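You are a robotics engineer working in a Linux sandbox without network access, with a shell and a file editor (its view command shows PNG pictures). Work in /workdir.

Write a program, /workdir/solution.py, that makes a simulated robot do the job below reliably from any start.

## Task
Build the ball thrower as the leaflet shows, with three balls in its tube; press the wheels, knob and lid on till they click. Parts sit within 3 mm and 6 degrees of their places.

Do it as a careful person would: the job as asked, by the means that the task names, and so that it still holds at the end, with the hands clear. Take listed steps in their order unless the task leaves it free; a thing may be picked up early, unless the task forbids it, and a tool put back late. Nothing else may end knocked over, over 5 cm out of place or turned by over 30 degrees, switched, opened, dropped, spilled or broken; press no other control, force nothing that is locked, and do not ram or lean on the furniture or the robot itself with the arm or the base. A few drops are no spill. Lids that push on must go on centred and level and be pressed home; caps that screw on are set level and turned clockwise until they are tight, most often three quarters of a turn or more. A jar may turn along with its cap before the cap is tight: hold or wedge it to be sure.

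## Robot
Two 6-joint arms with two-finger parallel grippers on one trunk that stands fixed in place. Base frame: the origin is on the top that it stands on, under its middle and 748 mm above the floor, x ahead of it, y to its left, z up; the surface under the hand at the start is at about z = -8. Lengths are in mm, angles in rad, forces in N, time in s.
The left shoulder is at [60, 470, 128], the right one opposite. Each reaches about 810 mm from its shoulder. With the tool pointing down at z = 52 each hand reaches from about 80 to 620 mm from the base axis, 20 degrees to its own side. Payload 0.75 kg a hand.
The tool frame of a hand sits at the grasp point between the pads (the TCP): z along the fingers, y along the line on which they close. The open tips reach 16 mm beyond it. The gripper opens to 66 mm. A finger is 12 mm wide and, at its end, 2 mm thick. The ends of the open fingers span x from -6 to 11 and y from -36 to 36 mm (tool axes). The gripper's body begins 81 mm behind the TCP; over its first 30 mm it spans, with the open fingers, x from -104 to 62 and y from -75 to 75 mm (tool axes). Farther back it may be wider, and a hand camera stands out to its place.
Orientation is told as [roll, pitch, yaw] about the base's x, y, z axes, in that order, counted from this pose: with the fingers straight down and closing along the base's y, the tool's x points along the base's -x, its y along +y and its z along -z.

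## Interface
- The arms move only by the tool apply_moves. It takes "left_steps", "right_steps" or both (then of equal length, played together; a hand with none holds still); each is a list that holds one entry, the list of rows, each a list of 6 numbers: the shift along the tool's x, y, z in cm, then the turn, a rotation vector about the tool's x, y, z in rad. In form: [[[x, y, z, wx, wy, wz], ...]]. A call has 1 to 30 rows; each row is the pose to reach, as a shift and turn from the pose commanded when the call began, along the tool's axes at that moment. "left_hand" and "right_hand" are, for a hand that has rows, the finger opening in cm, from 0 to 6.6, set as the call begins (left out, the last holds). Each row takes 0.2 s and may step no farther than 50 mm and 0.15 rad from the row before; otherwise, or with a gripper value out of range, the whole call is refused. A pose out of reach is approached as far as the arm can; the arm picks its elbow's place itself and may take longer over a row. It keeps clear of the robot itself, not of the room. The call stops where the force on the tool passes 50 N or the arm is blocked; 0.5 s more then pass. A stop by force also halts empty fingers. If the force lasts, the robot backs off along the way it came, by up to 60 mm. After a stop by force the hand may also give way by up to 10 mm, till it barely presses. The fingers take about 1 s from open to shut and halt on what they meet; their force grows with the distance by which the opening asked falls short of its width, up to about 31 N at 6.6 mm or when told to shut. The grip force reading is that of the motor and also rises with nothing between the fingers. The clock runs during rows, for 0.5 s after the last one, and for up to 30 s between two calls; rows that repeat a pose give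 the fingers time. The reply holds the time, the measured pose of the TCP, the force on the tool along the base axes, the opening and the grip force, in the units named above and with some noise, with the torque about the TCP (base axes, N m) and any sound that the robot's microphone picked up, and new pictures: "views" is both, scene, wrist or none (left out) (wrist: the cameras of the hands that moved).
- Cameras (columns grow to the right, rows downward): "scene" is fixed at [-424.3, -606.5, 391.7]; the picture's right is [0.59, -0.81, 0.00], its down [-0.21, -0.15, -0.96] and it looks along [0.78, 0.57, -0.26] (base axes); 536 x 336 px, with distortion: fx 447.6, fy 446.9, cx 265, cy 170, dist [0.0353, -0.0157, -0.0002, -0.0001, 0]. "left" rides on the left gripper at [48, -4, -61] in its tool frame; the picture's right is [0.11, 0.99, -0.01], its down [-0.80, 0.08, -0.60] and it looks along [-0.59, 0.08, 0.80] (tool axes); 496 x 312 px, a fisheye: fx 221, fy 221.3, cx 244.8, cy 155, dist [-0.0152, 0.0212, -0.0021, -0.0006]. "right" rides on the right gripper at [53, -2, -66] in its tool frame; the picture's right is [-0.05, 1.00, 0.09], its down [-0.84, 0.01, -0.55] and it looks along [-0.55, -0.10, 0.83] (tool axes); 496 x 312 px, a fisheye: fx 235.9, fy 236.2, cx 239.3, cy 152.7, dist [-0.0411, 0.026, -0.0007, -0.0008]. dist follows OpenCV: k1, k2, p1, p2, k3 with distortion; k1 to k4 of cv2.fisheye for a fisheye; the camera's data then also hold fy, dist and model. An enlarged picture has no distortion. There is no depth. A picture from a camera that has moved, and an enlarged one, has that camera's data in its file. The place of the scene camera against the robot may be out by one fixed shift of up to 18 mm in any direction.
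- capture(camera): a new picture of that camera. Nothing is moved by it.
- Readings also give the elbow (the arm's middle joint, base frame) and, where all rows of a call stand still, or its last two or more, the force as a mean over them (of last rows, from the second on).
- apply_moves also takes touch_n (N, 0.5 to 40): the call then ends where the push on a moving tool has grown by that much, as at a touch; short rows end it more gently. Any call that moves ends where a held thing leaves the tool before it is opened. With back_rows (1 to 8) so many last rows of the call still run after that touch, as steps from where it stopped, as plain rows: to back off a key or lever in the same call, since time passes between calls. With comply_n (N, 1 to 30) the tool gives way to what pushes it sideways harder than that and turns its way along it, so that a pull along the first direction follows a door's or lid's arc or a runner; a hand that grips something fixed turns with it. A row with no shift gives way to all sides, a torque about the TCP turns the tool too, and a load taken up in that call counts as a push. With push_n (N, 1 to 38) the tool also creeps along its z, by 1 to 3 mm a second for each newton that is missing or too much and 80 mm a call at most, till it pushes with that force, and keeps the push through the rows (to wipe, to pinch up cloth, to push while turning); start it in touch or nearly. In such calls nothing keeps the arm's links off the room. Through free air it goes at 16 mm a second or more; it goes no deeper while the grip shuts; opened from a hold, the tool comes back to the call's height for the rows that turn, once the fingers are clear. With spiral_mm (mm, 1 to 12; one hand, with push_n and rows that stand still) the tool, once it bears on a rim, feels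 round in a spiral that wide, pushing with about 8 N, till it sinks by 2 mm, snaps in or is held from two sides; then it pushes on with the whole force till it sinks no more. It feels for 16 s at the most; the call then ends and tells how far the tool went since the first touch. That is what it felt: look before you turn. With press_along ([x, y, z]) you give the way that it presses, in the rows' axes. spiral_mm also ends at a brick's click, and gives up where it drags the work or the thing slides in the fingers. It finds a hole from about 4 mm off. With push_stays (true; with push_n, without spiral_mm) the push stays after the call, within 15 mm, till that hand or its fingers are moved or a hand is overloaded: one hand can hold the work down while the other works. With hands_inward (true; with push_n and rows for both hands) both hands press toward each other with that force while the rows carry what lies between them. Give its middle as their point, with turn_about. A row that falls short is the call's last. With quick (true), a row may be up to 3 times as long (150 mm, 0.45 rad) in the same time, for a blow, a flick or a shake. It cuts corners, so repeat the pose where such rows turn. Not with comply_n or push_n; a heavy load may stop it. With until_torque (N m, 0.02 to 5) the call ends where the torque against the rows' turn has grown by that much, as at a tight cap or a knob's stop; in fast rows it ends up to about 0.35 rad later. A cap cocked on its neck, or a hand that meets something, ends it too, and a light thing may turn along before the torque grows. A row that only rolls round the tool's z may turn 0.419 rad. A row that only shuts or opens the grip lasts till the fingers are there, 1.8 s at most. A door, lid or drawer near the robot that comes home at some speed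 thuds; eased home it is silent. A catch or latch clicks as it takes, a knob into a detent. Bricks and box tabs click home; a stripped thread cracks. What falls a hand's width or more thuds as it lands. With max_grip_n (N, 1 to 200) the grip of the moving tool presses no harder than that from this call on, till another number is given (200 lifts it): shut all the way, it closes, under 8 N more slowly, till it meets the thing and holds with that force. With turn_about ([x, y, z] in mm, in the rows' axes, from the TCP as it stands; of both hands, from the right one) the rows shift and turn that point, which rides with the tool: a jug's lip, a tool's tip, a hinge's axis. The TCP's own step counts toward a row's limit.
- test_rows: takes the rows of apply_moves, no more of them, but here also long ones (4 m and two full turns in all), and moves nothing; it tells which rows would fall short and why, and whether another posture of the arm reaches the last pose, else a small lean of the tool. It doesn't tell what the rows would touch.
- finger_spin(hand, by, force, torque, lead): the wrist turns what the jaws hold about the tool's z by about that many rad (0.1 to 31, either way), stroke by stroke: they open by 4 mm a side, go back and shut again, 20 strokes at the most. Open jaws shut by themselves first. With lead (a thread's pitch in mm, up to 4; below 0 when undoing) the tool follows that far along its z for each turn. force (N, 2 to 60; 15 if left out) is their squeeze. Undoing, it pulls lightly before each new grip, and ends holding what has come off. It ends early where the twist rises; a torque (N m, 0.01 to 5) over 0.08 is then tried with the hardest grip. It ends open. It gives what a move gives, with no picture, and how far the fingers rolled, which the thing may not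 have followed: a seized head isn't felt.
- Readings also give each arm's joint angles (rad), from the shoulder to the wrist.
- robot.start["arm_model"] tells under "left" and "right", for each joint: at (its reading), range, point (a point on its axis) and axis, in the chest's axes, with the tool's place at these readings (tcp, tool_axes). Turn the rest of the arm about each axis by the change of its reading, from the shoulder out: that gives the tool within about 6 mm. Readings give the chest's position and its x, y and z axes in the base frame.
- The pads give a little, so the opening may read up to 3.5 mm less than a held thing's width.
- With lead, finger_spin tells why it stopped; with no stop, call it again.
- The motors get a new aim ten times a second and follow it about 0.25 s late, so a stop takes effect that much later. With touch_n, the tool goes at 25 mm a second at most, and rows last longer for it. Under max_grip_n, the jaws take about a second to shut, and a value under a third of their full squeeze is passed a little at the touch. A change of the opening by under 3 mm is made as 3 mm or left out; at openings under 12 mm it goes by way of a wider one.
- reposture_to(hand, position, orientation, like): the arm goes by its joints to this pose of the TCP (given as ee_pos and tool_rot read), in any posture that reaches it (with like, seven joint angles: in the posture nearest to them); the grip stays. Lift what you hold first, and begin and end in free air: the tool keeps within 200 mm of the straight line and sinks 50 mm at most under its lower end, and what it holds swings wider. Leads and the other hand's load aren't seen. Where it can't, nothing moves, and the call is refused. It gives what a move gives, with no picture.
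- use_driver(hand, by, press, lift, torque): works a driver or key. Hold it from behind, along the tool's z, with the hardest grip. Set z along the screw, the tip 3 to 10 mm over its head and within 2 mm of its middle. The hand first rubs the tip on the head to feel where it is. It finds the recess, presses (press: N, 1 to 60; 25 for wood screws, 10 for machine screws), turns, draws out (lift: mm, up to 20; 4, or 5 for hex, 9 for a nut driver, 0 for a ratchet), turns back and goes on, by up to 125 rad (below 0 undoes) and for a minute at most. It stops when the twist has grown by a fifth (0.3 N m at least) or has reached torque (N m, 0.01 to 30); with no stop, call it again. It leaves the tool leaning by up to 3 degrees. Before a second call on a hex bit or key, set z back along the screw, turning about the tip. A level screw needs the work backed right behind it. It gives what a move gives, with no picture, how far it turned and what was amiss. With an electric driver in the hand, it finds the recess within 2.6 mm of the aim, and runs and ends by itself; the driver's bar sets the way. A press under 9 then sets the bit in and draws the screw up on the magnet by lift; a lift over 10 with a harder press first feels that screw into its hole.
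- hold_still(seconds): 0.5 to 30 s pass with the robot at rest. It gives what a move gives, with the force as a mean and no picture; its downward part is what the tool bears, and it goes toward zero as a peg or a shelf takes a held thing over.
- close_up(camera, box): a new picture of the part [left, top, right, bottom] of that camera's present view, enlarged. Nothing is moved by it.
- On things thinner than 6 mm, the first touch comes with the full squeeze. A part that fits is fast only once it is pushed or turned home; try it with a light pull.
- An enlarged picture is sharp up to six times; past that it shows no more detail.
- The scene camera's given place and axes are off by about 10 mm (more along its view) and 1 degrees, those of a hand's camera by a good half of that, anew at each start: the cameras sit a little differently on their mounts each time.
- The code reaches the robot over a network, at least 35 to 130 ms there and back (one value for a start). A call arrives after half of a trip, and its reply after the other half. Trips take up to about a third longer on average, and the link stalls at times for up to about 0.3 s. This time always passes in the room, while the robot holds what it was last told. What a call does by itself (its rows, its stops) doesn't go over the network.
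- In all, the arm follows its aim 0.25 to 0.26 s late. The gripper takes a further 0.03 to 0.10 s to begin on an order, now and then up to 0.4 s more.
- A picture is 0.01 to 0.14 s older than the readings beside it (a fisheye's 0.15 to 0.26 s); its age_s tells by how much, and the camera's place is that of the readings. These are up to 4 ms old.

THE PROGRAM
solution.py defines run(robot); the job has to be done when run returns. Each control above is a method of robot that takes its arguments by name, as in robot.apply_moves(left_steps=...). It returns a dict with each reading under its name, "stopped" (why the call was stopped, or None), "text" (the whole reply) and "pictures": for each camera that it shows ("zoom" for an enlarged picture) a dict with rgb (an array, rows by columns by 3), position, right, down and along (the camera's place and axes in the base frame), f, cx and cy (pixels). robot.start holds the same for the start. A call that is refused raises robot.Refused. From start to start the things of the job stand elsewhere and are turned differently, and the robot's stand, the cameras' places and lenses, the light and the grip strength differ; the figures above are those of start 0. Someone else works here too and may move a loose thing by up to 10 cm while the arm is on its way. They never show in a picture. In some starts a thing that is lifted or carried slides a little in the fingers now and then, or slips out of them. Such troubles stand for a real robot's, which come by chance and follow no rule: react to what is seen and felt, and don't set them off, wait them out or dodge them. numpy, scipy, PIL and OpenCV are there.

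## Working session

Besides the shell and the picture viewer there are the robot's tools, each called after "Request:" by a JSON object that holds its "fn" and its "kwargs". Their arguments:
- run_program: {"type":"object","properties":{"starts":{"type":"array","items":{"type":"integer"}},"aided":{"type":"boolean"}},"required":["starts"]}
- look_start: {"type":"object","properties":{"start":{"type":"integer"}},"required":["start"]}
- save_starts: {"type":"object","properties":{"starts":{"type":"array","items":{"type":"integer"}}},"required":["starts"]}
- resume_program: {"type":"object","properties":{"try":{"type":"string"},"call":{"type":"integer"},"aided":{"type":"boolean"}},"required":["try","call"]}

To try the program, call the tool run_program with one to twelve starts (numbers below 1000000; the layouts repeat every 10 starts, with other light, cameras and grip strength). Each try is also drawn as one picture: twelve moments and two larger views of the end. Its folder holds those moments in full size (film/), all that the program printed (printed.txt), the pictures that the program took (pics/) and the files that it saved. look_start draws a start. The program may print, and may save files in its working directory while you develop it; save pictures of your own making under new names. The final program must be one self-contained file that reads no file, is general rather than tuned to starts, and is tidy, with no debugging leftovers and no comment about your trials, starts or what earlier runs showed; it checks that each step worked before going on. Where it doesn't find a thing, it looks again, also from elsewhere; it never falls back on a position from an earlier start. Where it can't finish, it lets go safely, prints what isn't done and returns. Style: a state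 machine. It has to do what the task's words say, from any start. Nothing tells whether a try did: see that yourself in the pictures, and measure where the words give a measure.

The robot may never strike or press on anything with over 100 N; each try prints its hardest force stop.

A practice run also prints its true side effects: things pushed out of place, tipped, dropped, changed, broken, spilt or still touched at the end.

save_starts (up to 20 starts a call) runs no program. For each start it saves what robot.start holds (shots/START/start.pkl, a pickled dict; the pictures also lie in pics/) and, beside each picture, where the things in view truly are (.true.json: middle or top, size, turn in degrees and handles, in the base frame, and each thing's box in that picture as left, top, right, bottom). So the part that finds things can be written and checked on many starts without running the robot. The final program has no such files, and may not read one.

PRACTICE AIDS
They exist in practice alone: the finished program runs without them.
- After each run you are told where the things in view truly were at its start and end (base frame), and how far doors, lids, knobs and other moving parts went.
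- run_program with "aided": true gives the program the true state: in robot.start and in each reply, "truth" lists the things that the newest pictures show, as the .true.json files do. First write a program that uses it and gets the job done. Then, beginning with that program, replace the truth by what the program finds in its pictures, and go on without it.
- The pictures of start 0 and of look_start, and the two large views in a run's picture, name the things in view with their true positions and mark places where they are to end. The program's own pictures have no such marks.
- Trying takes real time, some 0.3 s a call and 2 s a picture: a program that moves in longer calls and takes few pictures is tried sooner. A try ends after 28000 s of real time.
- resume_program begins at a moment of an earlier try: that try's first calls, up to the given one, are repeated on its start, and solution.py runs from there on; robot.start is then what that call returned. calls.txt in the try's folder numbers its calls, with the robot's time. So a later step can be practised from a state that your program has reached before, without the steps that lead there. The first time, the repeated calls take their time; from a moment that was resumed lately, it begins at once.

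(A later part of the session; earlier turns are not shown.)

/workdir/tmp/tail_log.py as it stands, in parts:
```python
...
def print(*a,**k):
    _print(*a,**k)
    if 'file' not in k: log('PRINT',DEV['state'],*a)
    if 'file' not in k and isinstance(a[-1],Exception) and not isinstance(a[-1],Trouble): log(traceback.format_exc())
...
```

Request:
{"fn": "run_program", "kwargs": {"starts": [46,50,51,52,53,54,55,57,58,59], "aided": true}}

```text
start 46: the program ran to its end; ended at 1934 s after 1333 calls; force stops 0; side effects: bt ball1 broken; picture: runs/018_start46/film.png
truly, at the start (base frame, mm): thrower base middle [259.0, 22.0, 58.0], turned -89.0 degrees; white ball chute middle [186.0, 290.0, 16.0], turned -85.0 degrees; wheel motor middle [199.0, -140.0, 27.0], turned -118.0 degrees; wheel motor middle [66.0, -117.0, 27.0], turned -143.0 degrees; orange ramp middle [355.0, -255.0, 24.0], turned -70.0 degrees; red wheel guard middle [493.0, -188.0, 39.0], turned -40.0 degrees; battery pack middle [228.0, 399.0, 23.0], turned -60.0 degrees; clear feed tube middle [291.0, 381.0, 60.0], turned -72.0 degrees; yellow practice ball middle [400.0, 407.0, 27.0], turned -98.0 degrees; yellow practice ball middle [389.0, 334.0, 27.0], turned 172.0 degrees; yellow practice ball middle [379.0, 261.0, 27.0], turned -65.0 degrees; green throwing wheel middle [270.0, -173.0, 6.0], turned -111.0 degrees; green throwing wheel middle [360.0, -190.0, 6.0], turned -107.0 degrees; white speed knob middle [286.0, 225.0, 7.0], turned -102.0 degrees; blue tube lid middle [264.0, 295.0, 7.0], turned -95.0 degrees; ball holder middle [389.0, 334.0, 4.0], turned -98.0 degrees
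truly, at the end (base frame, mm): thrower base middle [259.0, 23.0, 58.0], turned -89.0 degrees; white ball chute middle [259.0, 13.0, 45.0], turned -89.0 degrees; wheel motor middle [214.0, -16.0, 55.0], turned -29.0 degrees; wheel motor middle [304.0, -15.0, 55.0], turned 128.0 degrees; orange ramp middle [260.0, -75.0, 52.0], turned -90.0 degrees; red wheel guard middle [259.0, -15.0, 68.0], turned -89.0 degrees; battery pack middle [191.0, 108.0, 51.0], turned -89.0 degrees; clear feed tube middle [258.0, 107.0, 164.0], turned -117.0 degrees; yellow practice ball middle [399.0, 407.0, 27.0], turned -98.0 degrees; yellow practice ball middle [296.0, 471.0, 15.0], turned -133.0 degrees; yellow practice ball middle [378.0, 261.0, 27.0], turned -65.0 degrees; green throwing wheel middle [304.0, -15.0, 77.0], turned 130.0 degrees; green throwing wheel middle [214.0, -16.0, 77.0], turned 148.0 degrees; white speed knob middle [193.0, 41.0, 40.0], turned -131.0 degrees; blue tube lid middle [264.0, 295.0, 7.0], turned -95.0 degrees; ball holder middle [388.0, 334.0, 4.0], turned -98.0 degrees
Trouble: the left arm stopped: stopped in row 7 (left hand): the held thing left the tool; the commanded pose is now the measured one
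Trouble: the left arm stopped: stopped in row 9 (left hand): the held thing left the tool; the commanded pose is now the measured one
Trouble: the left arm stopped: stopped in row 6 (left hand): the held thing left the tool; the commanded pose is now the measured one
Trouble: the left arm stopped: stopped in row 7 (left hand): the held thing left the tool; the commanded pose is now the measured one
Trouble: the left arm stopped: stopped in row 8 (left hand): the held thing left the tool; the commanded pose is now the measured one
Trouble: the ball does not sit in its place
Not done: ball, ball, ball, lid

start 50: the program ran to its end; ended at 1965 s after 1668 calls; force stops 0; side effects: none; picture: runs/018_start50/film.png
truly, at the start (base frame, mm): thrower base middle [305.0, 43.0, 60.0], turned -91.0 degrees; white ball chute middle [82.0, 229.0, 13.0], turned -42.0 degrees; wheel motor middle [155.0, -180.0, 24.0], turned -113.0 degrees; wheel motor middle [172.0, -280.0, 24.0], turned -99.0 degrees; orange ramp middle [189.0, 434.0, 21.0], turned 17.0 degrees; red wheel guard middle [493.0, -216.0, 39.0], turned -19.0 degrees; battery pack middle [387.0, -252.0, 20.0], turned -168.0 degrees; clear feed tube middle [263.0, 400.0, 62.0], turned -96.0 degrees; yellow practice ball middle [414.0, 379.0, 22.0], turned 27.0 degrees; yellow practice ball middle [405.0, 338.0, 24.0], turned 119.0 degrees; yellow practice ball middle [382.0, 274.0, 24.0], turned -115.0 degrees; green throwing wheel middle [273.0, -229.0, 2.0], turned -109.0 degrees; green throwing wheel middle [392.0, -186.0, 2.0], turned -106.0 degrees; white speed knob middle [171.0, 237.0, 3.0], turned -53.0 degrees; blue tube lid middle [247.0, 286.0, 2.0], turned -75.0 degrees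; leaflet middle [563.0, 123.0, 117.0], turned -96.0 degrees
truly, at the end (base frame, mm): thrower base middle [305.0, 43.0, 60.0], turned -91.0 degrees; white ball chute middle [305.0, 32.0, 45.0], turned -91.0 degrees; wheel motor middle [254.0, 2.0, 56.0], turned -10.0 degrees; wheel motor middle [355.0, -1.0, 56.0], turned -160.0 degrees; orange ramp middle [303.0, -66.0, 53.0], turned -91.0 degrees; red wheel guard middle [304.0, 0.0, 71.0], turned 89.0 degrees; battery pack middle [233.0, 140.0, 52.0], turned -91.0 degrees; clear feed tube middle [307.0, 136.0, 177.0], turned -143.0 degrees; yellow practice ball middle [309.0, 136.0, 214.0], turned -22.0 degrees; yellow practice ball middle [308.0, 137.0, 129.0], turned 150.0 degrees; yellow practice ball middle [306.0, 136.0, 171.0], turned -134.0 degrees; green throwing wheel middle [355.0, -1.0, 81.0], turned -95.0 degrees; green throwing wheel middle [254.0, 2.0, 81.0], turned 164.0 degrees; white speed knob middle [233.0, 66.0, 39.0], turned -174.0 degrees; blue tube lid middle [307.0, 136.0, 242.0], turned -150.0 degrees; ball holder middle [404.0, 337.0, -1.0], turned -110.0 degrees
Trouble: the left arm stopped: stopped in row 6 (left hand): the held thing left the tool; the commanded pose is now the measured one
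Trouble: the right arm stopped: stopped in row 7 (right hand): the held thing left the tool; the commanded pose is now the measured one
The ball thrower is built.

start 51: the program ran to its end; ended at 1444 s after 1115 calls; force stops 0; side effects: none; picture: runs/018_start51/film.png
truly, at the start (base frame, mm): thrower base middle [342.0, 44.0, 62.0], turned -88.0 degrees; white ball chute middle [174.0, 281.0, 16.0], turned -94.0 degrees; wheel motor middle [184.0, -56.0, 27.0], turned -82.0 degrees; wheel motor middle [199.0, -125.0, 27.0], turned -107.0 degrees; orange ramp middle [458.0, -252.0, 24.0], turned -96.0 degrees; red wheel guard middle [543.0, -209.0, 42.0], turned -2.0 degrees; battery pack middle [96.0, 317.0, 23.0], turned -64.0 degrees; clear feed tube middle [261.0, 419.0, 64.0], turned -107.0 degrees; yellow practice ball middle [386.0, 379.0, 28.0], turned -98.0 degrees; yellow practice ball middle [376.0, 310.0, 28.0], turned -101.0 degrees; yellow practice ball middle [367.0, 241.0, 28.0], turned 136.0 degrees; green throwing wheel middle [316.0, -179.0, 5.0], turned -124.0 degrees; green throwing wheel middle [390.0, -149.0, 5.0], turned -76.0 degrees; white speed knob middle [280.0, 263.0, 6.0], turned -99.0 degrees; blue tube lid middle [285.0, 329.0, 6.0], turned -93.0 degrees; ball holder middle [376.0, 310.0, 3.0], turned -98.0 degrees
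truly, at the end (base frame, mm): thrower base middle [342.0, 44.0, 62.0], turned -88.0 degrees; white ball chute middle [343.0, 33.0, 48.0], turned -88.0 degrees; wheel motor middle [392.0, 3.0, 59.0], turned -36.0 degrees; wheel motor middle [294.0, 1.0, 59.0], turned 14.0 degrees; orange ramp middle [345.0, -63.0, 56.0], turned -88.0 degrees; red wheel guard middle [343.0, 2.0, 73.0], turned -88.0 degrees; battery pack middle [266.0, 136.0, 55.0], turned 91.0 degrees; clear feed tube middle [340.0, 136.0, 177.0], turned -135.0 degrees; yellow practice ball middle [339.0, 134.0, 214.0], turned -127.0 degrees; yellow practice ball middle [340.0, 137.0, 172.0], turned -87.0 degrees; yellow practice ball middle [339.0, 134.0, 130.0], turned 151.0 degrees; green throwing wheel middle [392.0, 3.0, 83.0], turned 13.0 degrees; green throwing wheel middle [294.0, 1.0, 83.0], turned 30.0 degrees; white speed knob middle [270.0, 63.0, 42.0], turned -81.0 degrees; blue tube lid middle [340.0, 136.0, 241.0], turned -167.0 degrees; ball holder middle [376.0, 312.0, 3.0], turned -98.0 degrees
Trouble: the wheel is not where it was
The ball thrower is built.

start 52: the program ran to its end; ended at 1736 s after 1156 calls; force stops 0; side effects: none; picture: runs/018_start52/film.png
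truly, at the start (base frame, mm): thrower base middle [319.0, 36.0, 58.0], turned -95.0 degrees; white ball chute middle [118.0, 221.0, 16.0], turned -92.0 degrees; wheel motor middle [271.0, 410.0, 26.0], turned -74.0 degrees; wheel motor middle [194.0, -258.0, 26.0], turned -91.0 degrees; orange ramp middle [316.0, -275.0, 23.0], turned -106.0 degrees; red wheel guard middle [427.0, -271.0, 39.0], turned 15.0 degrees; battery pack middle [192.0, -167.0, 22.0], turned -68.0 degrees; clear feed tube middle [357.0, 355.0, 59.0], turned -119.0 degrees; yellow practice ball middle [476.0, 339.0, 26.0], turned 75.0 degrees; yellow practice ball middle [465.0, 271.0, 26.0], turned -99.0 degrees; yellow practice ball middle [454.0, 204.0, 26.0], turned -149.0 degrees; green throwing wheel middle [260.0, -203.0, 6.0], turned -106.0 degrees; green throwing wheel middle [339.0, -218.0, 6.0], turned -106.0 degrees; white speed knob middle [252.0, 221.0, 7.0], turned -112.0 degrees; blue tube lid middle [314.0, 273.0, 6.0], turned -70.0 degrees; ball holder middle [465.0, 271.0, 4.0], turned -99.0 degrees
truly, at the end (base frame, mm): thrower base middle [319.0, 35.0, 58.0], turned -95.0 degrees; white ball chute middle [317.0, 26.0, 45.0], turned 85.0 degrees; wheel motor middle [271.0, 1.0, 55.0], turned -3.0 degrees; wheel motor middle [360.0, -7.0, 55.0], turned -156.0 degrees; orange ramp middle [310.0, -62.0, 52.0], turned -95.0 degrees; red wheel guard middle [316.0, -3.0, 68.0], turned -95.0 degrees; battery pack middle [96.0, -54.0, 11.0], turned -114.0 degrees; clear feed tube middle [357.0, 355.0, 59.0], turned -119.0 degrees; yellow practice ball middle [476.0, 339.0, 26.0], turned 75.0 degrees; yellow practice ball middle [465.0, 271.0, 26.0], turned -99.0 degrees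; yellow practice ball middle [454.0, 204.0, 26.0], turned -149.0 degrees; green throwing wheel middle [360.0, -7.0, 77.0], turned 112.0 degrees; green throwing wheel middle [271.0, 1.0, 77.0], turned -142.0 degrees; white speed knob middle [256.0, 60.0, 40.0], turned -102.0 degrees; blue tube lid middle [314.0, 273.0, 6.0], turned -70.0 degrees; ball holder middle [465.0, 271.0, 4.0], turned -99.0 degrees
Trouble: the battery is not where it was
Trouble: the left arm stopped: stopped in row 8 (left hand): the held thing left the tool; the commanded pose is now the measured one
Trouble: the battery is not where it was
Trouble: no battery was found
Trouble: the battery is not where it was
Trouble: no battery was found
Not done: battery, tube, ball, ball, ball, lid

start 53: the program ran to its end; ended at 1416 s after 894 calls; force stops 0; side effects: none; picture: runs/018_start53/film.png
truly, at the start (base frame, mm): thrower base middle [292.0, 4.0, 53.0], turned -108.0 degrees; white ball chute middle [88.0, 235.0, 13.0], turned -44.0 degrees; wheel motor middle [91.0, -49.0, 23.0], turned -69.0 degrees; wheel motor middle [111.0, -222.0, 23.0], turned -111.0 degrees; orange ramp middle [373.0, -265.0, 20.0], turned -76.0 degrees; red wheel guard middle [436.0, -295.0, 35.0], turned -2.0 degrees; battery pack middle [112.0, 345.0, 19.0], turned -118.0 degrees; clear feed tube middle [200.0, 370.0, 55.0], turned -98.0 degrees; yellow practice ball middle [382.0, 368.0, 24.0], turned 24.0 degrees; yellow practice ball middle [363.0, 301.0, 24.0], turned 94.0 degrees; yellow practice ball middle [344.0, 234.0, 24.0], turned 176.0 degrees; green throwing wheel middle [205.0, -190.0, 3.0], turned -121.0 degrees; green throwing wheel middle [287.0, -228.0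, 3.0], turned -139.0 degrees; white speed knob middle [211.0, 221.0, 4.0], turned -48.0 degrees; blue tube lid middle [244.0, 302.0, 3.0], turned -77.0 degrees; ball holder middle [363.0, 301.0, 2.0], turned -106.0 degrees
truly, at the end (base frame, mm): thrower base middle [292.0, 4.0, 53.0], turned -108.0 degrees; white ball chute middle [289.0, -5.0, 41.0], turned 72.0 degrees; wheel motor middle [239.0, -18.0, 50.0], turned 138.0 degrees; wheel motor middle [322.0, -44.0, 50.0], turned 157.0 degrees; orange ramp middle [173.0, -186.0, 10.0], turned 19.0 degrees; red wheel guard middle [436.0, -295.0, 35.0], turned -2.0 degrees; battery pack middle [112.0, 345.0, 19.0], turned -118.0 degrees; clear feed tube middle [200.0, 370.0, 55.0], turned -98.0 degrees; yellow practice ball middle [382.0, 368.0, 24.0], turned 24.0 degrees; yellow practice ball middle [363.0, 301.0, 24.0], turned 94.0 degrees; yellow practice ball middle [344.0, 234.0, 24.0], turned 176.0 degrees; green throwing wheel middle [239.0, -18.0, 72.0], turned 154.0 degrees; green throwing wheel middle [322.0, -44.0, 72.0], turned -172.0 degrees; white speed knob middle [211.0, 221.0, 4.0], turned -48.0 degrees; blue tube lid middle [244.0, 302.0, 3.0], turned -77.0 degrees; ball holder middle [363.0, 301.0, 2.0], turned -106.0 degrees
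Trouble: the right arm stopped: stopped in row 7 (right hand): the held thing left the tool; the commanded pose is now the measured one
Trouble: the ramp is not where it was
Trouble: no ramp was found
Trouble: no ramp was found
Trouble: the ramp is not where it was
Trouble: no ramp was found
Not done: ramp, guard, knob, battery, tube, ball, ball, ball, lid

start 54: the program ran to its end; ended at 1645 s after 1285 calls; force stops 0; side effects: none; picture: runs/018_start54/film.png
truly, at the start (base frame, mm): thrower base middle [374.0, 82.0, 57.0], turned -84.0 degrees; white ball chute middle [267.0, 309.0, 14.0], turned -99.0 degrees; wheel motor middle [165.0, -57.0, 24.0], turned -66.0 degrees; wheel motor middle [356.0, -214.0, 24.0], turned -66.0 degrees; orange ramp middle [162.0, 345.0, 21.0], turned -169.0 degrees; red wheel guard middle [485.0, -167.0, 38.0], turned 23.0 degrees; battery pack middle [433.0, -218.0, 20.0], turned -6.0 degrees; clear feed tube middle [271.0, 449.0, 59.0], turned -108.0 degrees; yellow practice ball middle [457.0, 481.0, 23.0], turned 22.0 degrees; yellow practice ball middle [440.0, 408.0, 23.0], turned 51.0 degrees; yellow practice ball middle [423.0, 335.0, 23.0], turned -69.0 degrees; green throwing wheel middle [295.0, -122.0, 3.0], turned -83.0 degrees; green throwing wheel middle [370.0, -120.0, 3.0], turned -83.0 degrees; white speed knob middle [343.0, 361.0, 4.0], turned -82.0 degrees; blue tube lid middle [357.0, 284.0, 3.0], turned -102.0 degrees; leaflet middle [635.0, 88.0, 118.0], turned -83.0 degrees
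truly, at the end (base frame, mm): thrower base middle [374.0, 82.0, 57.0], turned -84.0 degrees; white ball chute middle [375.0, 71.0, 44.0], turned -84.0 degrees; wheel motor middle [425.0, 46.0, 54.0], turned 14.0 degrees; wheel motor middle [331.0, 38.0, 54.0], turned -61.0 degrees; orange ramp middle [384.0, -20.0, 51.0], turned -84.0 degrees; red wheel guard middle [378.0, 42.0, 68.0], turned -84.0 degrees; battery pack middle [295.0, 165.0, 50.0], turned -84.0 degrees; clear feed tube middle [366.0, 170.0, 168.0], turned -145.0 degrees; yellow practice ball middle [366.0, 169.0, 123.0], turned -13.0 degrees; yellow practice ball middle [366.0, 169.0, 203.0], turned 18.0 degrees; yellow practice ball middle [366.0, 171.0, 163.0], turned -154.0 degrees; green throwing wheel middle [425.0, 46.0, 78.0], turned -33.0 degrees; green throwing wheel middle [331.0, 38.0, 78.0], turned -108.0 degrees; white speed knob middle [304.0, 95.0, 38.0], turned -122.0 degrees; blue tube lid middle [366.0, 170.0, 229.0], turned -95.0 degrees; ball holder middle [440.0, 408.0, 0.0], turned -103.0 degrees
Trouble: the base is not where it was
The ball thrower is built.

start 55: the program ran to its end; ended at 2058 s after 1453 calls; force stops 0; side effects: bt ball1 broken; bt ball1 is still touched; picture: runs/018_start55/film.png
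truly, at the start (base frame, mm): thrower base middle [368.0, 1.0, 54.0], turned -91.0 degrees; white ball chute middle [100.0, 135.0, 14.0], turned -93.0 degrees; wheel motor middle [199.0, -110.0, 24.0], turned -79.0 degrees; wheel motor middle [129.0, -229.0, 24.0], turned -112.0 degrees; orange ramp middle [163.0, 358.0, 21.0], turned 165.0 degrees; red wheel guard middle [405.0, -261.0, 36.0], turned -13.0 degrees; battery pack middle [262.0, -256.0, 20.0], turned 8.0 degrees; clear feed tube middle [259.0, 337.0, 56.0], turned -113.0 degrees; yellow practice ball middle [488.0, 315.0, 23.0], turned -109.0 degrees; yellow practice ball middle [465.0, 247.0, 23.0], turned -109.0 degrees; yellow practice ball middle [442.0, 179.0, 23.0], turned -50.0 degrees; green throwing wheel middle [152.0, -177.0, 4.0], turned -74.0 degrees; green throwing wheel middle [326.0, -193.0, 4.0], turned -65.0 degrees; white speed knob middle [184.0, 129.0, 5.0], turned -68.0 degrees; blue tube lid middle [323.0, 317.0, 4.0], turned -131.0 degrees; leaflet middle [593.0, -53.0, 136.0], turned -92.0 degrees
truly, at the end (base frame, mm): thrower base middle [368.0, 2.0, 54.0], turned -91.0 degrees; white ball chute middle [368.0, -7.0, 42.0], turned 89.0 degrees; wheel motor middle [411.0, -36.0, 51.0], turned -156.0 degrees; wheel motor middle [324.0, -35.0, 51.0], turned -172.0 degrees; orange ramp middle [367.0, -92.0, 49.0], turned -91.0 degrees; red wheel guard middle [368.0, -35.0, 64.0], turned -91.0 degrees; battery pack middle [304.0, 86.0, 48.0], turned 89.0 degrees; clear feed tube middle [370.0, 83.0, 156.0], turned -128.0 degrees; yellow practice ball middle [487.0, 315.0, 23.0], turned -109.0 degrees; yellow practice ball middle [301.0, 473.0, 245.0], turned -83.0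 degrees; yellow practice ball middle [442.0, 179.0, 23.0], turned -50.0 degrees; green throwing wheel middle [411.0, -36.0, 73.0], turned -104.0 degrees; green throwing wheel middle [324.0, -35.0, 73.0], turned -81.0 degrees; white speed knob middle [305.0, 21.0, 37.0], turned -84.0 degrees; blue tube lid middle [323.0, 317.0, 4.0], turned -131.0 degrees; ball holder middle [464.0, 247.0, 2.0], turned -109.0 degrees
Trouble: the ramp is not where it was
Trouble: the left arm stopped: stopped in row 4 (left hand): the held thing left the tool; the commanded pose is now the measured one
Trouble: the ball is not where it was
Trouble: the left arm stopped: stopped in row 6 (left hand): the held thing left the tool; the commanded pose is now the measured one
Trouble: the ball does not sit in its place
Trouble: the left arm stopped: stopped in row 8 (left hand): the held thing left the tool; the commanded pose is now the measured one
Trouble: the left arm stopped: stopped in row 6 (left hand): the held thing left the tool; the commanded pose is now the measured one
Not done: ball, ball, ball, lid

start 57: the program ran to its end; ended at 1229 s after 946 calls; force stops 0; side effects: none; picture: runs/018_start57/film.png
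truly, at the start (base frame, mm): thrower base middle [361.0, 104.0, 63.0], turned -90.0 degrees; white ball chute middle [213.0, 352.0, 19.0], turned -59.0 degrees; wheel motor middle [151.0, 49.0, 30.0], turned -107.0 degrees; wheel motor middle [313.0, -209.0, 30.0], turned -128.0 degrees; orange ramp middle [417.0, -176.0, 27.0], turned -64.0 degrees; red wheel guard middle [497.0, -137.0, 43.0], turned 11.0 degrees; battery pack middle [269.0, 500.0, 26.0], turned -126.0 degrees; clear feed tube middle [304.0, 423.0, 65.0], turned -106.0 degrees; yellow practice ball middle [397.0, 452.0, 29.0], turned -74.0 degrees; yellow practice ball middle [418.0, 381.0, 29.0], turned -101.0 degrees; yellow practice ball middle [438.0, 311.0, 29.0], turned -119.0 degrees; green throwing wheel middle [320.0, -120.0, 8.0], turned -80.0 degrees; green throwing wheel middle [394.0, -92.0, 8.0], turned -79.0 degrees; white speed knob middle [335.0, 281.0, 9.0], turned -79.0 degrees; blue tube lid middle [301.0, 338.0, 9.0], turned -80.0 degrees; ball holder middle [418.0, 381.0, 6.0], turned -74.0 degrees
truly, at the end (base frame, mm): thrower base middle [361.0, 104.0, 63.0], turned -90.0 degrees; white ball chute middle [362.0, 93.0, 49.0], turned 90.0 degrees; wheel motor middle [408.0, 64.0, 60.0], turned -33.0 degrees; wheel motor middle [314.0, 64.0, 60.0], turned 20.0 degrees; orange ramp middle [361.0, 2.0, 57.0], turned -90.0 degrees; red wheel guard middle [362.0, 64.0, 73.0], turned -90.0 degrees; battery pack middle [292.0, 194.0, 56.0], turned -90.0 degrees; clear feed tube middle [362.0, 193.0, 173.0], turned -136.0 degrees; yellow practice ball middle [361.0, 194.0, 208.0], turned -121.0 degrees; yellow practice ball middle [361.0, 193.0, 128.0], turned -131.0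 degrees; yellow practice ball middle [362.0, 191.0, 168.0], turned -146.0 degrees; green throwing wheel middle [408.0, 64.0, 83.0], turned -49.0 degrees; green throwing wheel middle [314.0, 64.0, 83.0], turned -66.0 degrees; white speed knob middle [293.0, 124.0, 44.0], turned -49.0 degrees; blue tube lid middle [362.0, 193.0, 235.0], turned -95.0 degrees; ball holder middle [418.0, 383.0, 6.0], turned -74.0 degrees
The ball thrower is built.

start 58: the program ran to its end; ended at 1420 s after 1018 calls; force stops 0; side effects: none; picture: runs/018_start58/film.png
truly, at the start (base frame, mm): thrower base middle [270.0, 40.0, 61.0], turned -97.0 degrees; white ball chute middle [282.0, 327.0, 15.0], turned -86.0 degrees; wheel motor middle [163.0, -167.0, 26.0], turned -112.0 degrees; wheel motor middle [328.0, -238.0, 26.0], turned -120.0 degrees; orange ramp middle [202.0, -246.0, 23.0], turned 79.0 degrees; red wheel guard middle [444.0, -228.0, 40.0], turned 2.0 degrees; battery pack middle [146.0, 275.0, 22.0], turned -94.0 degrees; clear feed tube middle [378.0, 395.0, 63.0], turned -104.0 degrees; yellow practice ball middle [468.0, 332.0, 25.0], turned -120.0 degrees; yellow practice ball middle [463.0, 259.0, 25.0], turned -94.0 degrees; yellow practice ball middle [457.0, 186.0, 25.0], turned -94.0 degrees; green throwing wheel middle [249.0, -146.0, 5.0], turned -84.0 degrees; green throwing wheel middle [382.0, -176.0, 5.0], turned -91.0 degrees; white speed knob middle [368.0, 235.0, 6.0], turned -125.0 degrees; blue tube lid middle [354.0, 308.0, 5.0], turned -90.0 degrees; ball holder middle [463.0, 259.0, 1.0], turned -94.0 degrees
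truly, at the end (base frame, mm): thrower base middle [270.0, 40.0, 61.0], turned -97.0 degrees; white ball chute middle [269.0, 29.0, 47.0], turned 83.0 degrees; wheel motor middle [216.0, 4.0, 58.0], turned -15.0 degrees; wheel motor middle [314.0, -7.0, 58.0], turned -171.0 degrees; orange ramp middle [257.0, -65.0, 54.0], turned -97.0 degrees; red wheel guard middle [265.0, -2.0, 72.0], turned -97.0 degrees; battery pack middle [209.0, 141.0, 53.0], turned -97.0 degrees; clear feed tube middle [281.0, 130.0, 175.0], turned -140.0 degrees; yellow practice ball middle [282.0, 129.0, 170.0], turned -169.0 degrees; yellow practice ball middle [280.0, 131.0, 128.0], turned -114.0 degrees; yellow practice ball middle [280.0, 131.0, 211.0], turned -122.0 degrees; green throwing wheel middle [314.0, -7.0, 82.0], turned -122.0 degrees; green throwing wheel middle [216.0, 4.0, 82.0], turned -83.0 degrees; white speed knob middle [202.0, 69.0, 41.0], turned 50.0 degrees; blue tube lid middle [281.0, 130.0, 238.0], turned -111.0 degrees; ball holder middle [463.0, 260.0, 1.0], turned -94.0 degrees
Trouble: the fingers missed the wheel
The ball thrower is built.

start 59: the program ran to its end; ended at 1372 s after 1022 calls; force stops 0; side effects: none; picture: runs/018_start59/film.png
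truly, at the start (base frame, mm): thrower base middle [316.0, 47.0, 58.0], turned -98.0 degrees; white ball chute middle [177.0, 274.0, 15.0], turned -125.0 degrees; wheel motor middle [113.0, -68.0, 25.0], turned -98.0 degrees; wheel motor middle [99.0, -159.0, 25.0], turned -67.0 degrees; orange ramp middle [328.0, -200.0, 22.0], turned -58.0 degrees; red wheel guard middle [484.0, -119.0, 39.0], turned 10.0 degrees; battery pack middle [209.0, 417.0, 21.0], turned -87.0 degrees; clear feed tube middle [301.0, 422.0, 60.0], turned -111.0 degrees; yellow practice ball middle [422.0, 424.0, 26.0], turned -51.0 degrees; yellow practice ball middle [436.0, 357.0, 26.0], turned -78.0 degrees; yellow practice ball middle [450.0, 291.0, 26.0], turned 167.0 degrees; green throwing wheel middle [246.0, -129.0, 4.0], turned -77.0 degrees; green throwing wheel middle [378.0, -147.0, 4.0], turned -108.0 degrees; white speed knob middle [234.0, 253.0, 5.0], turned -104.0 degrees; blue tube lid middle [278.0, 350.0, 5.0], turned -67.0 degrees; ball holder middle [436.0, 357.0, 2.0], turned -78.0 degrees
truly, at the end (base frame, mm): thrower base middle [316.0, 47.0, 58.0], turned -98.0 degrees; white ball chute middle [315.0, 36.0, 45.0], turned -98.0 degrees; wheel motor middle [357.0, 2.0, 55.0], turned -15.0 degrees; wheel motor middle [264.0, 13.0, 55.0], turned 30.0 degrees; orange ramp middle [303.0, -53.0, 52.0], turned -98.0 degrees; red wheel guard middle [311.0, 7.0, 69.0], turned -98.0 degrees; battery pack middle [259.0, 145.0, 51.0], turned -97.0 degrees; clear feed tube middle [328.0, 133.0, 167.0], turned -149.0 degrees; yellow practice ball middle [327.0, 133.0, 162.0], turned -140.0 degrees; yellow practice ball middle [329.0, 133.0, 202.0], turned -141.0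 degrees; yellow practice ball middle [329.0, 133.0, 123.0], turned 22.0 degrees; green throwing wheel middle [357.0, 2.0, 78.0], turned -144.0 degrees; green throwing wheel middle [264.0, 13.0, 78.0], turned -161.0 degrees; white speed knob middle [252.0, 75.0, 39.0], turned -112.0 degrees; blue tube lid middle [328.0, 133.0, 228.0], turned -44.0 degrees; ball holder middle [436.0, 357.0, 2.0], turned -78.0 degrees
Trouble: the left arm stopped: stopped in row 7 (left hand): the held thing left the tool; the commanded pose is now the measured one
The ball thrower is built.
```

```bash
cd /workdir && cat tmp/lg.sh; grep -n "== ball" runs/018_start46/log.txt | head -3; awk '/== ball/{f=1} f' runs/018_start46/log.txt | cut -c1-200 | head -70
```

```text
#!/bin/sh
# lg.sh run_start from to
awk -v a=$2 -v b=$3 '$1>=a && $1<=b' /workdir/runs/$1/log.txt | sed 's/the commanded pose is now the measured one//; s/hand out of reach, approached as far as the arm can//' | cut -c1-${4:-150}
197:816 == ball left  lean 0.12 t 829
204:840 == ball left  lean 0.12 t 847
209:907 == ball left  lean 0.12 t 917
816 == ball left  lean 0.12 t 829
820   match [-1.1 .9 -1.8 .0 .0 -.0] 0.78
823   fit ball [.0 -.3 -.5] [-.0 -.0 .0] 1.00 45 agree 0.85
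838   lower [-.1 -.1 1.7 -2.8] entry 26 F .8
839   TEXT grasp ['heard: crack', 'stopped in row 7 (left hand): the held thing left the tool; the commanded pose is now the measured one']
839 PRINT grasp Trouble: the left arm stopped: stopped in row 7 (left hand): the held thing left the tool; the commanded pose is now the measured one
840   MOVED yellow practice ball [388 333 73] tilt 8 from [389 334 27]
840 == ball left  lean 0.12 t 847
841   MOVED yellow practice ball [293 473 245] tilt 15 from [388 333 73]
843   TEXT survey ['heard: thud']
843   MOVED yellow practice ball [290 474 15.0] tilt 18 from [400 407 27]
907 SURVEY 0.954 [262 22 -3.4] ball[382 259 26] ball[404 405 26] ball[296 471 21] holder[389 324 5.5] lid[269 293 5.8]
907 == ball left  lean 0.12 t 917
912   match [-1.5 1.2 -1.2 .0 .0 -.0] 0.64
915   fit ball [.8 .1 1.2] [.0 -.0 -.0] 0.42 19 agree 0.66
931   lower [-.7 .2 .3 -2.7] entry 26 F 1.1
932   TEXT grasp ['stopped in row 9 (left hand): the held thing left the tool; the commanded pose is now the measured one']
932 PRINT grasp Trouble: the left arm stopped: stopped in row 9 (left hand): the held thing left the tool; the commanded pose is now the measured one
933   MOVED yellow practice ball [289 473 67] tilt 18 from [290 474 15.0]
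933 == ball left  lean 0.12 t 938
934   MOVED yellow practice ball [294 474 236] tilt 16 from [293 473 245]
936   TEXT survey ['heard: thud']
1001 SURVEY 0.954 [262 22 -3.4] ball[302 476 15.2] ball[382 259 25] ball[405 405 26] holder[390 325 3.9] lid[269 293 4.6]
1001 == ball left  lean 0.12 t 1018
1006   match [-2.6 -.1 -.5 -.0 -.0 -.0] 0.72
1009   fit ball [.6 -.1 .6] [-.0 .0 .0] 0.56 25 agree 0.77
1024   lower [1.6 .3 -.0 -.4] entry 26 F 1.1
1025   TEXT grasp ['stopped in row 6 (left hand): the held thing left the tool; the commanded pose is now the measured one']
1025 PRINT grasp Trouble: the left arm stopped: stopped in row 6 (left hand): the held thing left the tool; the commanded pose is now the measured one
1026 == ball left  lean 0.12 t 1040
1027   MOVED yellow practice ball [291 477 241] tilt 17 from [293 473 245]
1029   TEXT survey ['heard: thud']
1094 SURVEY 0.954 [262 23 -3.4] ball[303 474 13.8] ball[383 259 25] ball[404 405 25] holder[392 340 3.2] lid[269 294 5.0]
1094 == ball left  lean 0.12 t 1145
1098   match [-.8 -3.3 -3.5 .0 .0 .0] 0.81
1101   fit ball [.3 -.2 .4] [-.0 .0 .0] 1.00 44 agree 0.84
1116   lower [-.5 -.7 1.7 3.8] entry 26 F .8
1117   TEXT grasp ['stopped in row 7 (left hand): the held thing left the tool; the commanded pose is now the measured one']
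1117 PRINT grasp Trouble: the left arm stopped: stopped in row 7 (left hand): the held thing left the tool; the commanded pose is now the measured one
1118   MOVED yellow practice ball [297 470 66] tilt 32 from [289 473 67]
1118 == ball left  lean 0.12 t 1168
1120   TEXT survey ['heard: thud']
1183 SURVEY 0.954 [262 22 -3.4] ball[300 469 11.8] ball[383 259 26] ball[404 405 25] holder[392 339 4.7] lid[269 293 4.8]
1183 == ball left  lean 0.12 t 1240
1187   match [-1.8 1.4 -1.8 .0 .0 -.0] 0.80
1190   fit ball [-.0 -.2 -1.1] [-.0 -.0 .0] 1.00 46 agree 0.86
1206   lower [.7 .1 -.4 -1.6] entry 26 F .7
1207   TEXT grasp ['stopped in row 8 (left hand): the held thing left the tool; the commanded pose is now the measured one']
1207 PRINT grasp Trouble: the left arm stopped: stopped in row 8 (left hand): the held thing left the tool; the commanded pose is now the measured one
1208 == ball left  lean 0.12 t 1261
1210   TEXT survey ['heard: thud']
1275 SURVEY 0.954 [262 22 -3.4] ball[302 470 11.6] ball[383 259 24] ball[405 405 25] holder[393 340 2.8] lid[269 294 3.9]
1275 == ball left  lean 0.12 t 1330
1281   match [-3.4 2.0 -.6 -.0 -.0 .0] 0.76
1284   fit ball [.1 .1 .2] [-.0 .0 .0] 0.67 31 agree 0.80
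1300   lower [-.8 1.0 -.3 5.5] entry 26 F .7
1304   fit ball [.2 -.3 -1.9] [-.5 -.5 .0] 0.05 3 agree -0.01 [-1.5 1.6 -4.0] 59
1309   fit ball [-.4 .1 -3.2] [.1 .1 -.0] 0.07 5 agree 0.36
1309   fit base [-1.0 1.1 -1.2] [-1.4 -1.9 -7.0] 0.76 115 
1312   fit ball [.2 -.1 1.3] [-.1 -.1 .0] 0.03 2 agree 0.39
1312   fit base [-.3 -.6 -1.7] [1.4 -3.8 -2.1] 0.71 125 
1323   lower [1.6 -.7 1.1 .8] entry 5.7 F 2.5
1323  SEATED ball tool [-1.4 1.1 -.9] base [.6 1.6 1.1] [-2.5 -2.0 .8]
1329   fit base [.3 .4 -2.0] [-.8 4.5 2.0] 0.85 121 
1329   fit ball [4.3 .8 -2.9] [.1 -.3 -.0] 0.76 16 agree -0.44
1332   fit base [-.7 -.6 -1.9] [-1.5 2.8 1.7] 0.89 137 
1332   fit ball [3.7 1.0 -4.7] [.1 -.3 -.0] 0.82 18 agree -0.46
1332 PRINT check Trouble: the ball does not sit in its place
1332 == ball left  lean 0.12 t 1370
1333 PRINT finish Not done: ball, ball, ball, lid
```

```bash
cd /workdir && ls runs/018_start46 | grep -v "^d" ; head -3 runs/018_start46/calls.txt | cut -c1-300; for s in 46 50 52 53 55 59; do echo == $s; grep -B4 "PRINT.*left the tool" runs/018_start$s/log.txt | grep -v "fit base" | cut -c1-150 | grep "==\|PRINT"; done
```

```text
calls.txt
film
film.png
log.pkl
log.txt
pics
printed.txt
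solution.py
1 4.6 s apply_moves
2 5.6 s apply_moves
3 7.0 s apply_moves
== 46
839 PRINT grasp Trouble: the left arm stopped: stopped in row 7 (left hand): the held thing left the tool; the commanded pose is now the measured one
932 PRINT grasp Trouble: the left arm stopped: stopped in row 9 (left hand): the held thing left the tool; the commanded pose is now the measured one
1025 PRINT grasp Trouble: the left arm stopped: stopped in row 6 (left hand): the held thing left the tool; the commanded pose is now the measured one
1117 PRINT grasp Trouble: the left arm stopped: stopped in row 7 (left hand): the held thing left the tool; the commanded pose is now the measured one
1207 PRINT grasp Trouble: the left arm stopped: stopped in row 8 (left hand): the held thing left the tool; the commanded pose is now the measured one
== 50
1046 PRINT seat Trouble: the left arm stopped: stopped in row 6 (left hand): the held thing left the tool; the commanded pose is now the measured one
1252 PRINT set_down Trouble: the right arm stopped: stopped in row 7 (right hand): the held thing left the tool; the commanded pose is now the measure
== 52
860 PRINT seat Trouble: the left arm stopped: stopped in row 8 (left hand): the held thing left the tool; the commanded pose is now the measured one
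== 53
521 PRINT seat Trouble: the right arm stopped: stopped in row 7 (right hand): the held thing left the tool; the commanded pose is now the measured one
== 55
963 PRINT grasp Trouble: the left arm stopped: stopped in row 4 (left hand): the held thing left the tool; the commanded pose is now the measured one
1139 PRINT grasp Trouble: the left arm stopped: stopped in row 6 (left hand): the held thing left the tool; the commanded pose is now the measured one
1355 PRINT grasp Trouble: the left arm stopped: stopped in row 8 (left hand): the held thing left the tool; the commanded pose is now the measured one
1450 PRINT grasp Trouble: the left arm stopped: stopped in row 6 (left hand): the held thing left the tool; the commanded pose is now the measured one
== 59
723 PRINT grasp Trouble: the left arm stopped: stopped in row 7 (left hand): the held thing left the tool; the commanded pose is now the measured one
```

```bash
cd /workdir && cat > solution.py <<'EOF'
def run(robot):
    def show(tag, r):
        print(tag, r['left_grip_width'], r['left_grasp_force'], r['left_force'], [l for l in r.get('text','').split('\n') if l.startswith(('heard','stopped'))])
    show('start', robot.start)
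    still = [[[0,0,0,0,0,0]]]
    r = robot.apply_moves(left_steps=still, left_hand=0, max_grip_n=2); show('g', r)
    for i in range(6):
        r = robot.apply_moves(left_steps=still); show(i, r)
EOF
awk '/== ball/{f=1} f' runs/018_start55/log.txt | cut -c1-200 | head -30; for s in 50 51 54 57 58 59; do grep -h SURVEY runs/018_start$s/log.txt | head -1 | cut -c1-20; done
```

```text
940 == ball left  lean 0.12 t 929
944   match [-.7 -.2 -2.6 .0 .0 -.0] 0.88
947   fit ball [-.0 .2 -.7] [.0 -.0 -.0] 1.00 43 agree 0.89
962   lower [1.7 -1.1 1.5 -5.3] entry 26 F 1.2
963   TEXT grasp ['heard: crack', 'stopped in row 4 (left hand): the held thing left the tool; the commanded pose is now the measured one']
963 PRINT grasp Trouble: the left arm stopped: stopped in row 4 (left hand): the held thing left the tool; the commanded pose is now the measured one
964   MOVED yellow practice ball [464 247 73] tilt 5 from [465 247 23]
964 == ball left  lean 0.12 t 942
965   MOVED yellow practice ball [301 474 241] tilt 8 from [464 247 73]
967   TEXT survey ['heard: thud']
967   MOVED yellow practice ball [301 474 13.0] tilt 8 from [301 474 241]
1032 SURVEY 0.927 [369 3.3 -3.0] ball[442 181 24] ball[487 317 25] ball[297 471 23] holder[464 257 5.3] lid[322 318 5.8]
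1032 plan 3.0 1
1032 == ball left  lean 0.24 t 1011
1037   match [3.2 3.8 -.9 .0 .0 -.0] 0.69
1040   fit ball [-.2 .2 .8] [.0 -.0 .0] 0.38 15 agree 0.69
1043   fit ball [-.1 .1 .9] [.0 -.0 .0] 0.40 16 agree 0.70
1046   fit ball [-.1 .0 .9] [.0 -.0 .0] 0.40 16 agree 0.71
1046 PRINT approach Trouble: the ball is not where it was
1047 == ball left  lean 0.24 t 1025
1115 SURVEY 0.927 [369 2.0 -3.0] ball[442 181 24] ball[487 317 24] ball[301 475 15.1] holder[464 257 4.6] lid[322 318 5.5]
1115 plan 3.0 1
1115 == ball left  lean 0.24 t 1114
1120   match [-.8 -.2 -1.0 .0 .0 -.0] 0.78
1123   fit ball [-.3 -.2 .4] [-.0 .0 -.0] 0.55 22 agree 0.79
1138   lower [-1.2 .0 -.3 2.6] entry 25 F 1.5
1139   TEXT grasp ['stopped in row 6 (left hand): the held thing left the tool; the commanded pose is now the measured one']
1139 PRINT grasp Trouble: the left arm stopped: stopped in row 6 (left hand): the held thing left the tool; the commanded pose is now the measured one
1140   MOVED yellow practice ball [299 474 64] tilt 7 from [301 474 13.0]
1140 == ball left  lean 0.24 t 1138
72 SURVEY 1.067 [303
72 SURVEY 1.050 [340
72 SURVEY 1.007 [371
72 SURVEY 1.006 [368
72 SURVEY 1.035 [270
72 SURVEY 0.992 [318
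```

Request:
{"fn": "resume_program", "kwargs": {"try": "018_start46", "call": 838}}

```text
start 46: the program ran to its end; ended at 1093 s after 7 calls; force stops 0; side effects: bt ball1 is still touched; picture: runs/019_start46/film.png
truly, at the start (base frame, mm): thrower base middle [259.0, 22.0, 58.0], turned -89.0 degrees; white ball chute middle [186.0, 290.0, 16.0], turned -85.0 degrees; wheel motor middle [199.0, -140.0, 27.0], turned -118.0 degrees; wheel motor middle [66.0, -117.0, 27.0], turned -143.0 degrees; orange ramp middle [355.0, -255.0, 24.0], turned -70.0 degrees; red wheel guard middle [493.0, -188.0, 39.0], turned -40.0 degrees; battery pack middle [228.0, 399.0, 23.0], turned -60.0 degrees; clear feed tube middle [291.0, 381.0, 60.0], turned -72.0 degrees; yellow practice ball middle [400.0, 407.0, 27.0], turned -98.0 degrees; yellow practice ball middle [389.0, 334.0, 27.0], turned 172.0 degrees; yellow practice ball middle [379.0, 261.0, 27.0], turned -65.0 degrees; green throwing wheel middle [270.0, -173.0, 6.0], turned -111.0 degrees; green throwing wheel middle [360.0, -190.0, 6.0], turned -107.0 degrees; white speed knob middle [286.0, 225.0, 7.0], turned -102.0 degrees; blue tube lid middle [264.0, 295.0, 7.0], turned -95.0 degrees; ball holder middle [389.0, 334.0, 4.0], turned -98.0 degrees
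truly, at the end (base frame, mm): thrower base middle [259.0, 23.0, 58.0], turned -89.0 degrees; white ball chute middle [259.0, 13.0, 45.0], turned -89.0 degrees; wheel motor middle [214.0, -16.0, 55.0], turned -29.0 degrees; wheel motor middle [304.0, -15.0, 55.0], turned 128.0 degrees; orange ramp middle [260.0, -75.0, 52.0], turned -90.0 degrees; red wheel guard middle [259.0, -15.0, 68.0], turned -89.0 degrees; battery pack middle [191.0, 108.0, 51.0], turned -89.0 degrees; clear feed tube middle [258.0, 107.0, 164.0], turned -117.0 degrees; yellow practice ball middle [400.0, 407.0, 27.0], turned -98.0 degrees; yellow practice ball middle [388.0, 334.0, 25.0], turned 172.0 degrees; yellow practice ball middle [379.0, 261.0, 27.0], turned -65.0 degrees; green throwing wheel middle [304.0, -15.0, 77.0], turned 130.0 degrees; green throwing wheel middle [214.0, -16.0, 77.0], turned 148.0 degrees; white speed knob middle [193.0, 41.0, 40.0], turned -131.0 degrees; blue tube lid middle [264.0, 295.0, 7.0], turned -95.0 degrees; ball holder middle [389.0, 334.0, 4.0], turned -98.0 degrees
start 53.6 0.0 [-0.1, 0.3, 1.4] []
g 35.5 1.2 [0.6, 0.9, 1.3] []
0 31.1 2.9 [0.6, -0.6, -0.2] []
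1 31.4 3.8 [0.2, -0.7, 0.7] []
2 31.4 3.0 [0.0, 0.0, 1.2] []
3 31.4 3.1 [0.4, -0.5, 0.9] []
4 31.4 3.4 [-0.3, -0.3, 0.3] []
5 31.4 3.2 [0.0, -0.6, -0.3] []
```

```bash
cd /workdir && cat > solution.py <<'EOF'
def run(robot):
    def show(tag, r):
        b=[t for t in r.get('truth') or [] if 'ball' in t['name'] and 'practice' in t['name'] and abs(t['centre'][1]-334)<20]
        print(tag, r['left_grip_width'], r['left_grasp_force'], r['left_force'], [l for l in r.get('text','').split('\n') if l.startswith(('heard','stopped'))], [(t['centre'],t.get('size')) for t in b])
    show('start', robot.start)
    still = [[[0,0,0,0,0,0]]]
    for f in (1,1,1,1,2,2,3,3,4,4,5,5,6,6,8,8,10,12,15,20,30):
        r = robot.apply_moves(left_steps=still, left_hand=0, max_grip_n=f, views='wrist' if f in (1,3,30) else 'none'); show(f, r)
EOF
```

```text
(no output)
```

Request:
{"fn": "resume_program", "kwargs": {"try": "018_start46", "call": 838, "aided": true}}

```text
start 46: the program ran to its end; ended at 1105 s after 21 calls; force stops 0; side effects: bt ball1 broken; bt ball1 is still touched; picture: runs/020_start46/film.png
truly, at the start (base frame, mm): thrower base middle [259.0, 22.0, 58.0], turned -89.0 degrees; white ball chute middle [186.0, 290.0, 16.0], turned -85.0 degrees; wheel motor middle [199.0, -140.0, 27.0], turned -118.0 degrees; wheel motor middle [66.0, -117.0, 27.0], turned -143.0 degrees; orange ramp middle [355.0, -255.0, 24.0], turned -70.0 degrees; red wheel guard middle [493.0, -188.0, 39.0], turned -40.0 degrees; battery pack middle [228.0, 399.0, 23.0], turned -60.0 degrees; clear feed tube middle [291.0, 381.0, 60.0], turned -72.0 degrees; yellow practice ball middle [400.0, 407.0, 27.0], turned -98.0 degrees; yellow practice ball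 middle [389.0, 334.0, 27.0], turned 172.0 degrees; yellow practice ball middle [379.0, 261.0, 27.0], turned -65.0 degrees; green throwing wheel middle [270.0, -173.0, 6.0], turned -111.0 degrees; green throwing wheel middle [360.0, -190.0, 6.0], turned -107.0 degrees; white speed knob middle [286.0, 225.0, 7.0], turned -102.0 degrees; blue tube lid middle [264.0, 295.0, 7.0], turned -95.0 degrees; ball holder middle [389.0, 334.0, 4.0], turned -98.0 degrees
truly, at the end (base frame, mm): thrower base middle [259.0, 23.0, 58.0], turned -89.0 degrees; white ball chute middle [259.0, 13.0, 45.0], turned -89.0 degrees; wheel motor middle [214.0, -16.0, 55.0], turned -29.0 degrees; wheel motor middle [304.0, -15.0, 55.0], turned 128.0 degrees; orange ramp middle [260.0, -75.0, 52.0], turned -90.0 degrees; red wheel guard middle [259.0, -15.0, 68.0], turned -89.0 degrees; battery pack middle [191.0, 108.0, 51.0], turned -89.0 degrees; clear feed tube middle [258.0, 107.0, 164.0], turned -117.0 degrees; yellow practice ball middle [400.0, 407.0, 27.0], turned -98.0 degrees; yellow practice ball middle [388.0, 333.0, 26.0], turned 172.0 degrees; yellow practice ball middle [379.0, 261.0, 27.0], turned -65.0 degrees; green throwing wheel middle [304.0, -15.0, 77.0], turned 130.0 degrees; green throwing wheel middle [214.0, -16.0, 77.0], turned 148.0 degrees; blue tube lid middle [264.0, 295.0, 7.0], turned -95.0 degrees; ball holder middle [389.0, 334.0, 4.0], turned -98.0 degrees; leaflet middle [593.0, 125.0, 132.0], turned -106.0 degrees
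start 53.6 0.0 [-0.1, 0.3, 1.4] [] [([389.0, 334.0, 27.0], [38.0, 38.0, 38.0])]
1 35.5 4.0 [-1.0, 1.6, 0.8] [] [([388.0, 334.0, 26.0], [38.0, 38.0, 38.0])]
1 34.0 0.9 [-1.6, 0.6, 0.2] [] [([387.0, 334.0, 26.0], [38.0, 38.0, 38.0])]
1 34.0 1.2 [-1.8, 1.0, 0.5] [] [([387.0, 334.0, 26.0], [38.0, 38.0, 38.0])]
1 34.0 0.8 [-2.2, 0.6, 1.0] [] [([387.0, 334.0, 26.0], [38.0, 38.0, 38.0])]
2 29.2 8.7 [0.4, 0.2, 1.0] [] [([389.0, 334.0, 26.0], [38.0, 38.0, 38.0])]
2 29.2 3.8 [0.1, -0.7, 0.1] ['heard: crack'] [([388.0, 334.0, 26.0], [38.0, 38.0, 38.0])]
3 29.2 3.9 [-0.6, -0.4, 0.5] [] [([388.0, 334.0, 26.0], [38.0, 38.0, 38.0])]
3 29.2 3.8 [0.3, -0.4, 0.1] [] [([388.0, 334.0, 26.0], [38.0, 38.0, 38.0])]
4 29.2 3.4 [-0.1, 0.1, -0.8] [] [([388.0, 334.0, 26.0], [38.0, 38.0, 38.0])]
4 29.2 3.8 [-0.5, 0.1, 0.2] [] [([388.0, 334.0, 26.0], [38.0, 38.0, 38.0])]
5 29.2 4.0 [0.2, -0.2, -0.2] [] [([388.0, 334.0, 26.0], [38.0, 38.0, 38.0])]
5 29.2 3.4 [-0.3, -0.1, 0.1] [] [([388.0, 334.0, 26.0], [38.0, 38.0, 38.0])]
6 28.5 5.0 [-0.1, -0.1, 0.5] [] [([388.0, 333.0, 26.0], [38.0, 38.0, 38.0])]
6 28.5 4.7 [0.4, -1.4, 0.0] [] [([388.0, 333.0, 26.0], [38.0, 38.0, 38.0])]
8 27.8 5.8 [0.3, -0.1, 0.7] [] [([388.0, 334.0, 26.0], [38.0, 38.0, 38.0])]
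8 27.8 5.7 [-0.6, 0.6, -0.1] [] [([388.0, 334.0, 26.0], [38.0, 38.0, 38.0])]
10 26.3 8.1 [-0.3, -0.7, 0.3] [] [([388.0, 334.0, 26.0], [38.0, 38.0, 38.0])]
12 23.7 10.3 [-0.1, -0.9, 0.8] [] [([388.0, 333.0, 26.0], [38.0, 38.0, 38.0])]
15 20.7 12.6 [0.0, 0.4, 0.6] [] [([388.0, 334.0, 26.0], [38.0, 38.0, 38.0])]
20 17.8 16.1 [-0.8, 0.3, 1.0] [] [([388.0, 333.0, 26.0], [38.0, 38.0, 38.0])]
30 14.4 28.8 [0.4, 0.6, -0.5] [] [([388.0, 333.0, 26.0], [38.0, 38.0, 38.0])]
```

```bash
cd /workdir && cat > solution.py <<'EOF'
def run(robot):
    def show(r):
        return '%.1f/%.1f%s' % (r['left_grip_width'], r['left_grasp_force'], ''.join(' '+l[:40] for l in r.get('text','').split('\n') if l.startswith(('heard','stopped'))))
    row = [0,0,0,0,0,0]
    for k,f in enumerate((1,1,1,1,1,1,1,1,1.5,1.5,1.5,1.5,2,2,2,2,3,3,3)):
        out=[show(robot.apply_moves(left_steps=[[row]*(1 if k%2 else 9)], left_hand=0, max_grip_n=f))]
        for i in range(3): out.append(show(robot.apply_moves(left_steps=[[row]])))
        if k in (0,1):
            r=robot.apply_moves(left_steps=[[[0,0,-1.5,0,0,0],[0,0,-3,0,0,0]]],views='wrist'); out.append(show(r)); out.append(str([t['centre'][2] for t in r['truth'] if 'practice' in t['name']]))
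            out.append(show(robot.apply_moves(left_steps=[[[0,0,1.5,0,0,0],[0,0,3,0,0,0]]])))
        out.append(show(robot.apply_moves(left_steps=[[row]*4], left_hand=5.0+0.07*k)))
        print(f,*out)
EOF
grep -n "lower" runs/018_start57/log.txt | awk -F: -v n=$(grep -n "== ball" runs/018_start57/log.txt | head -1 | cut -d: -f1) '$1>n' | head -1
```

```text
174:745   lower [-.0 .1 1.8 -4.8] entry 27 F .3
```

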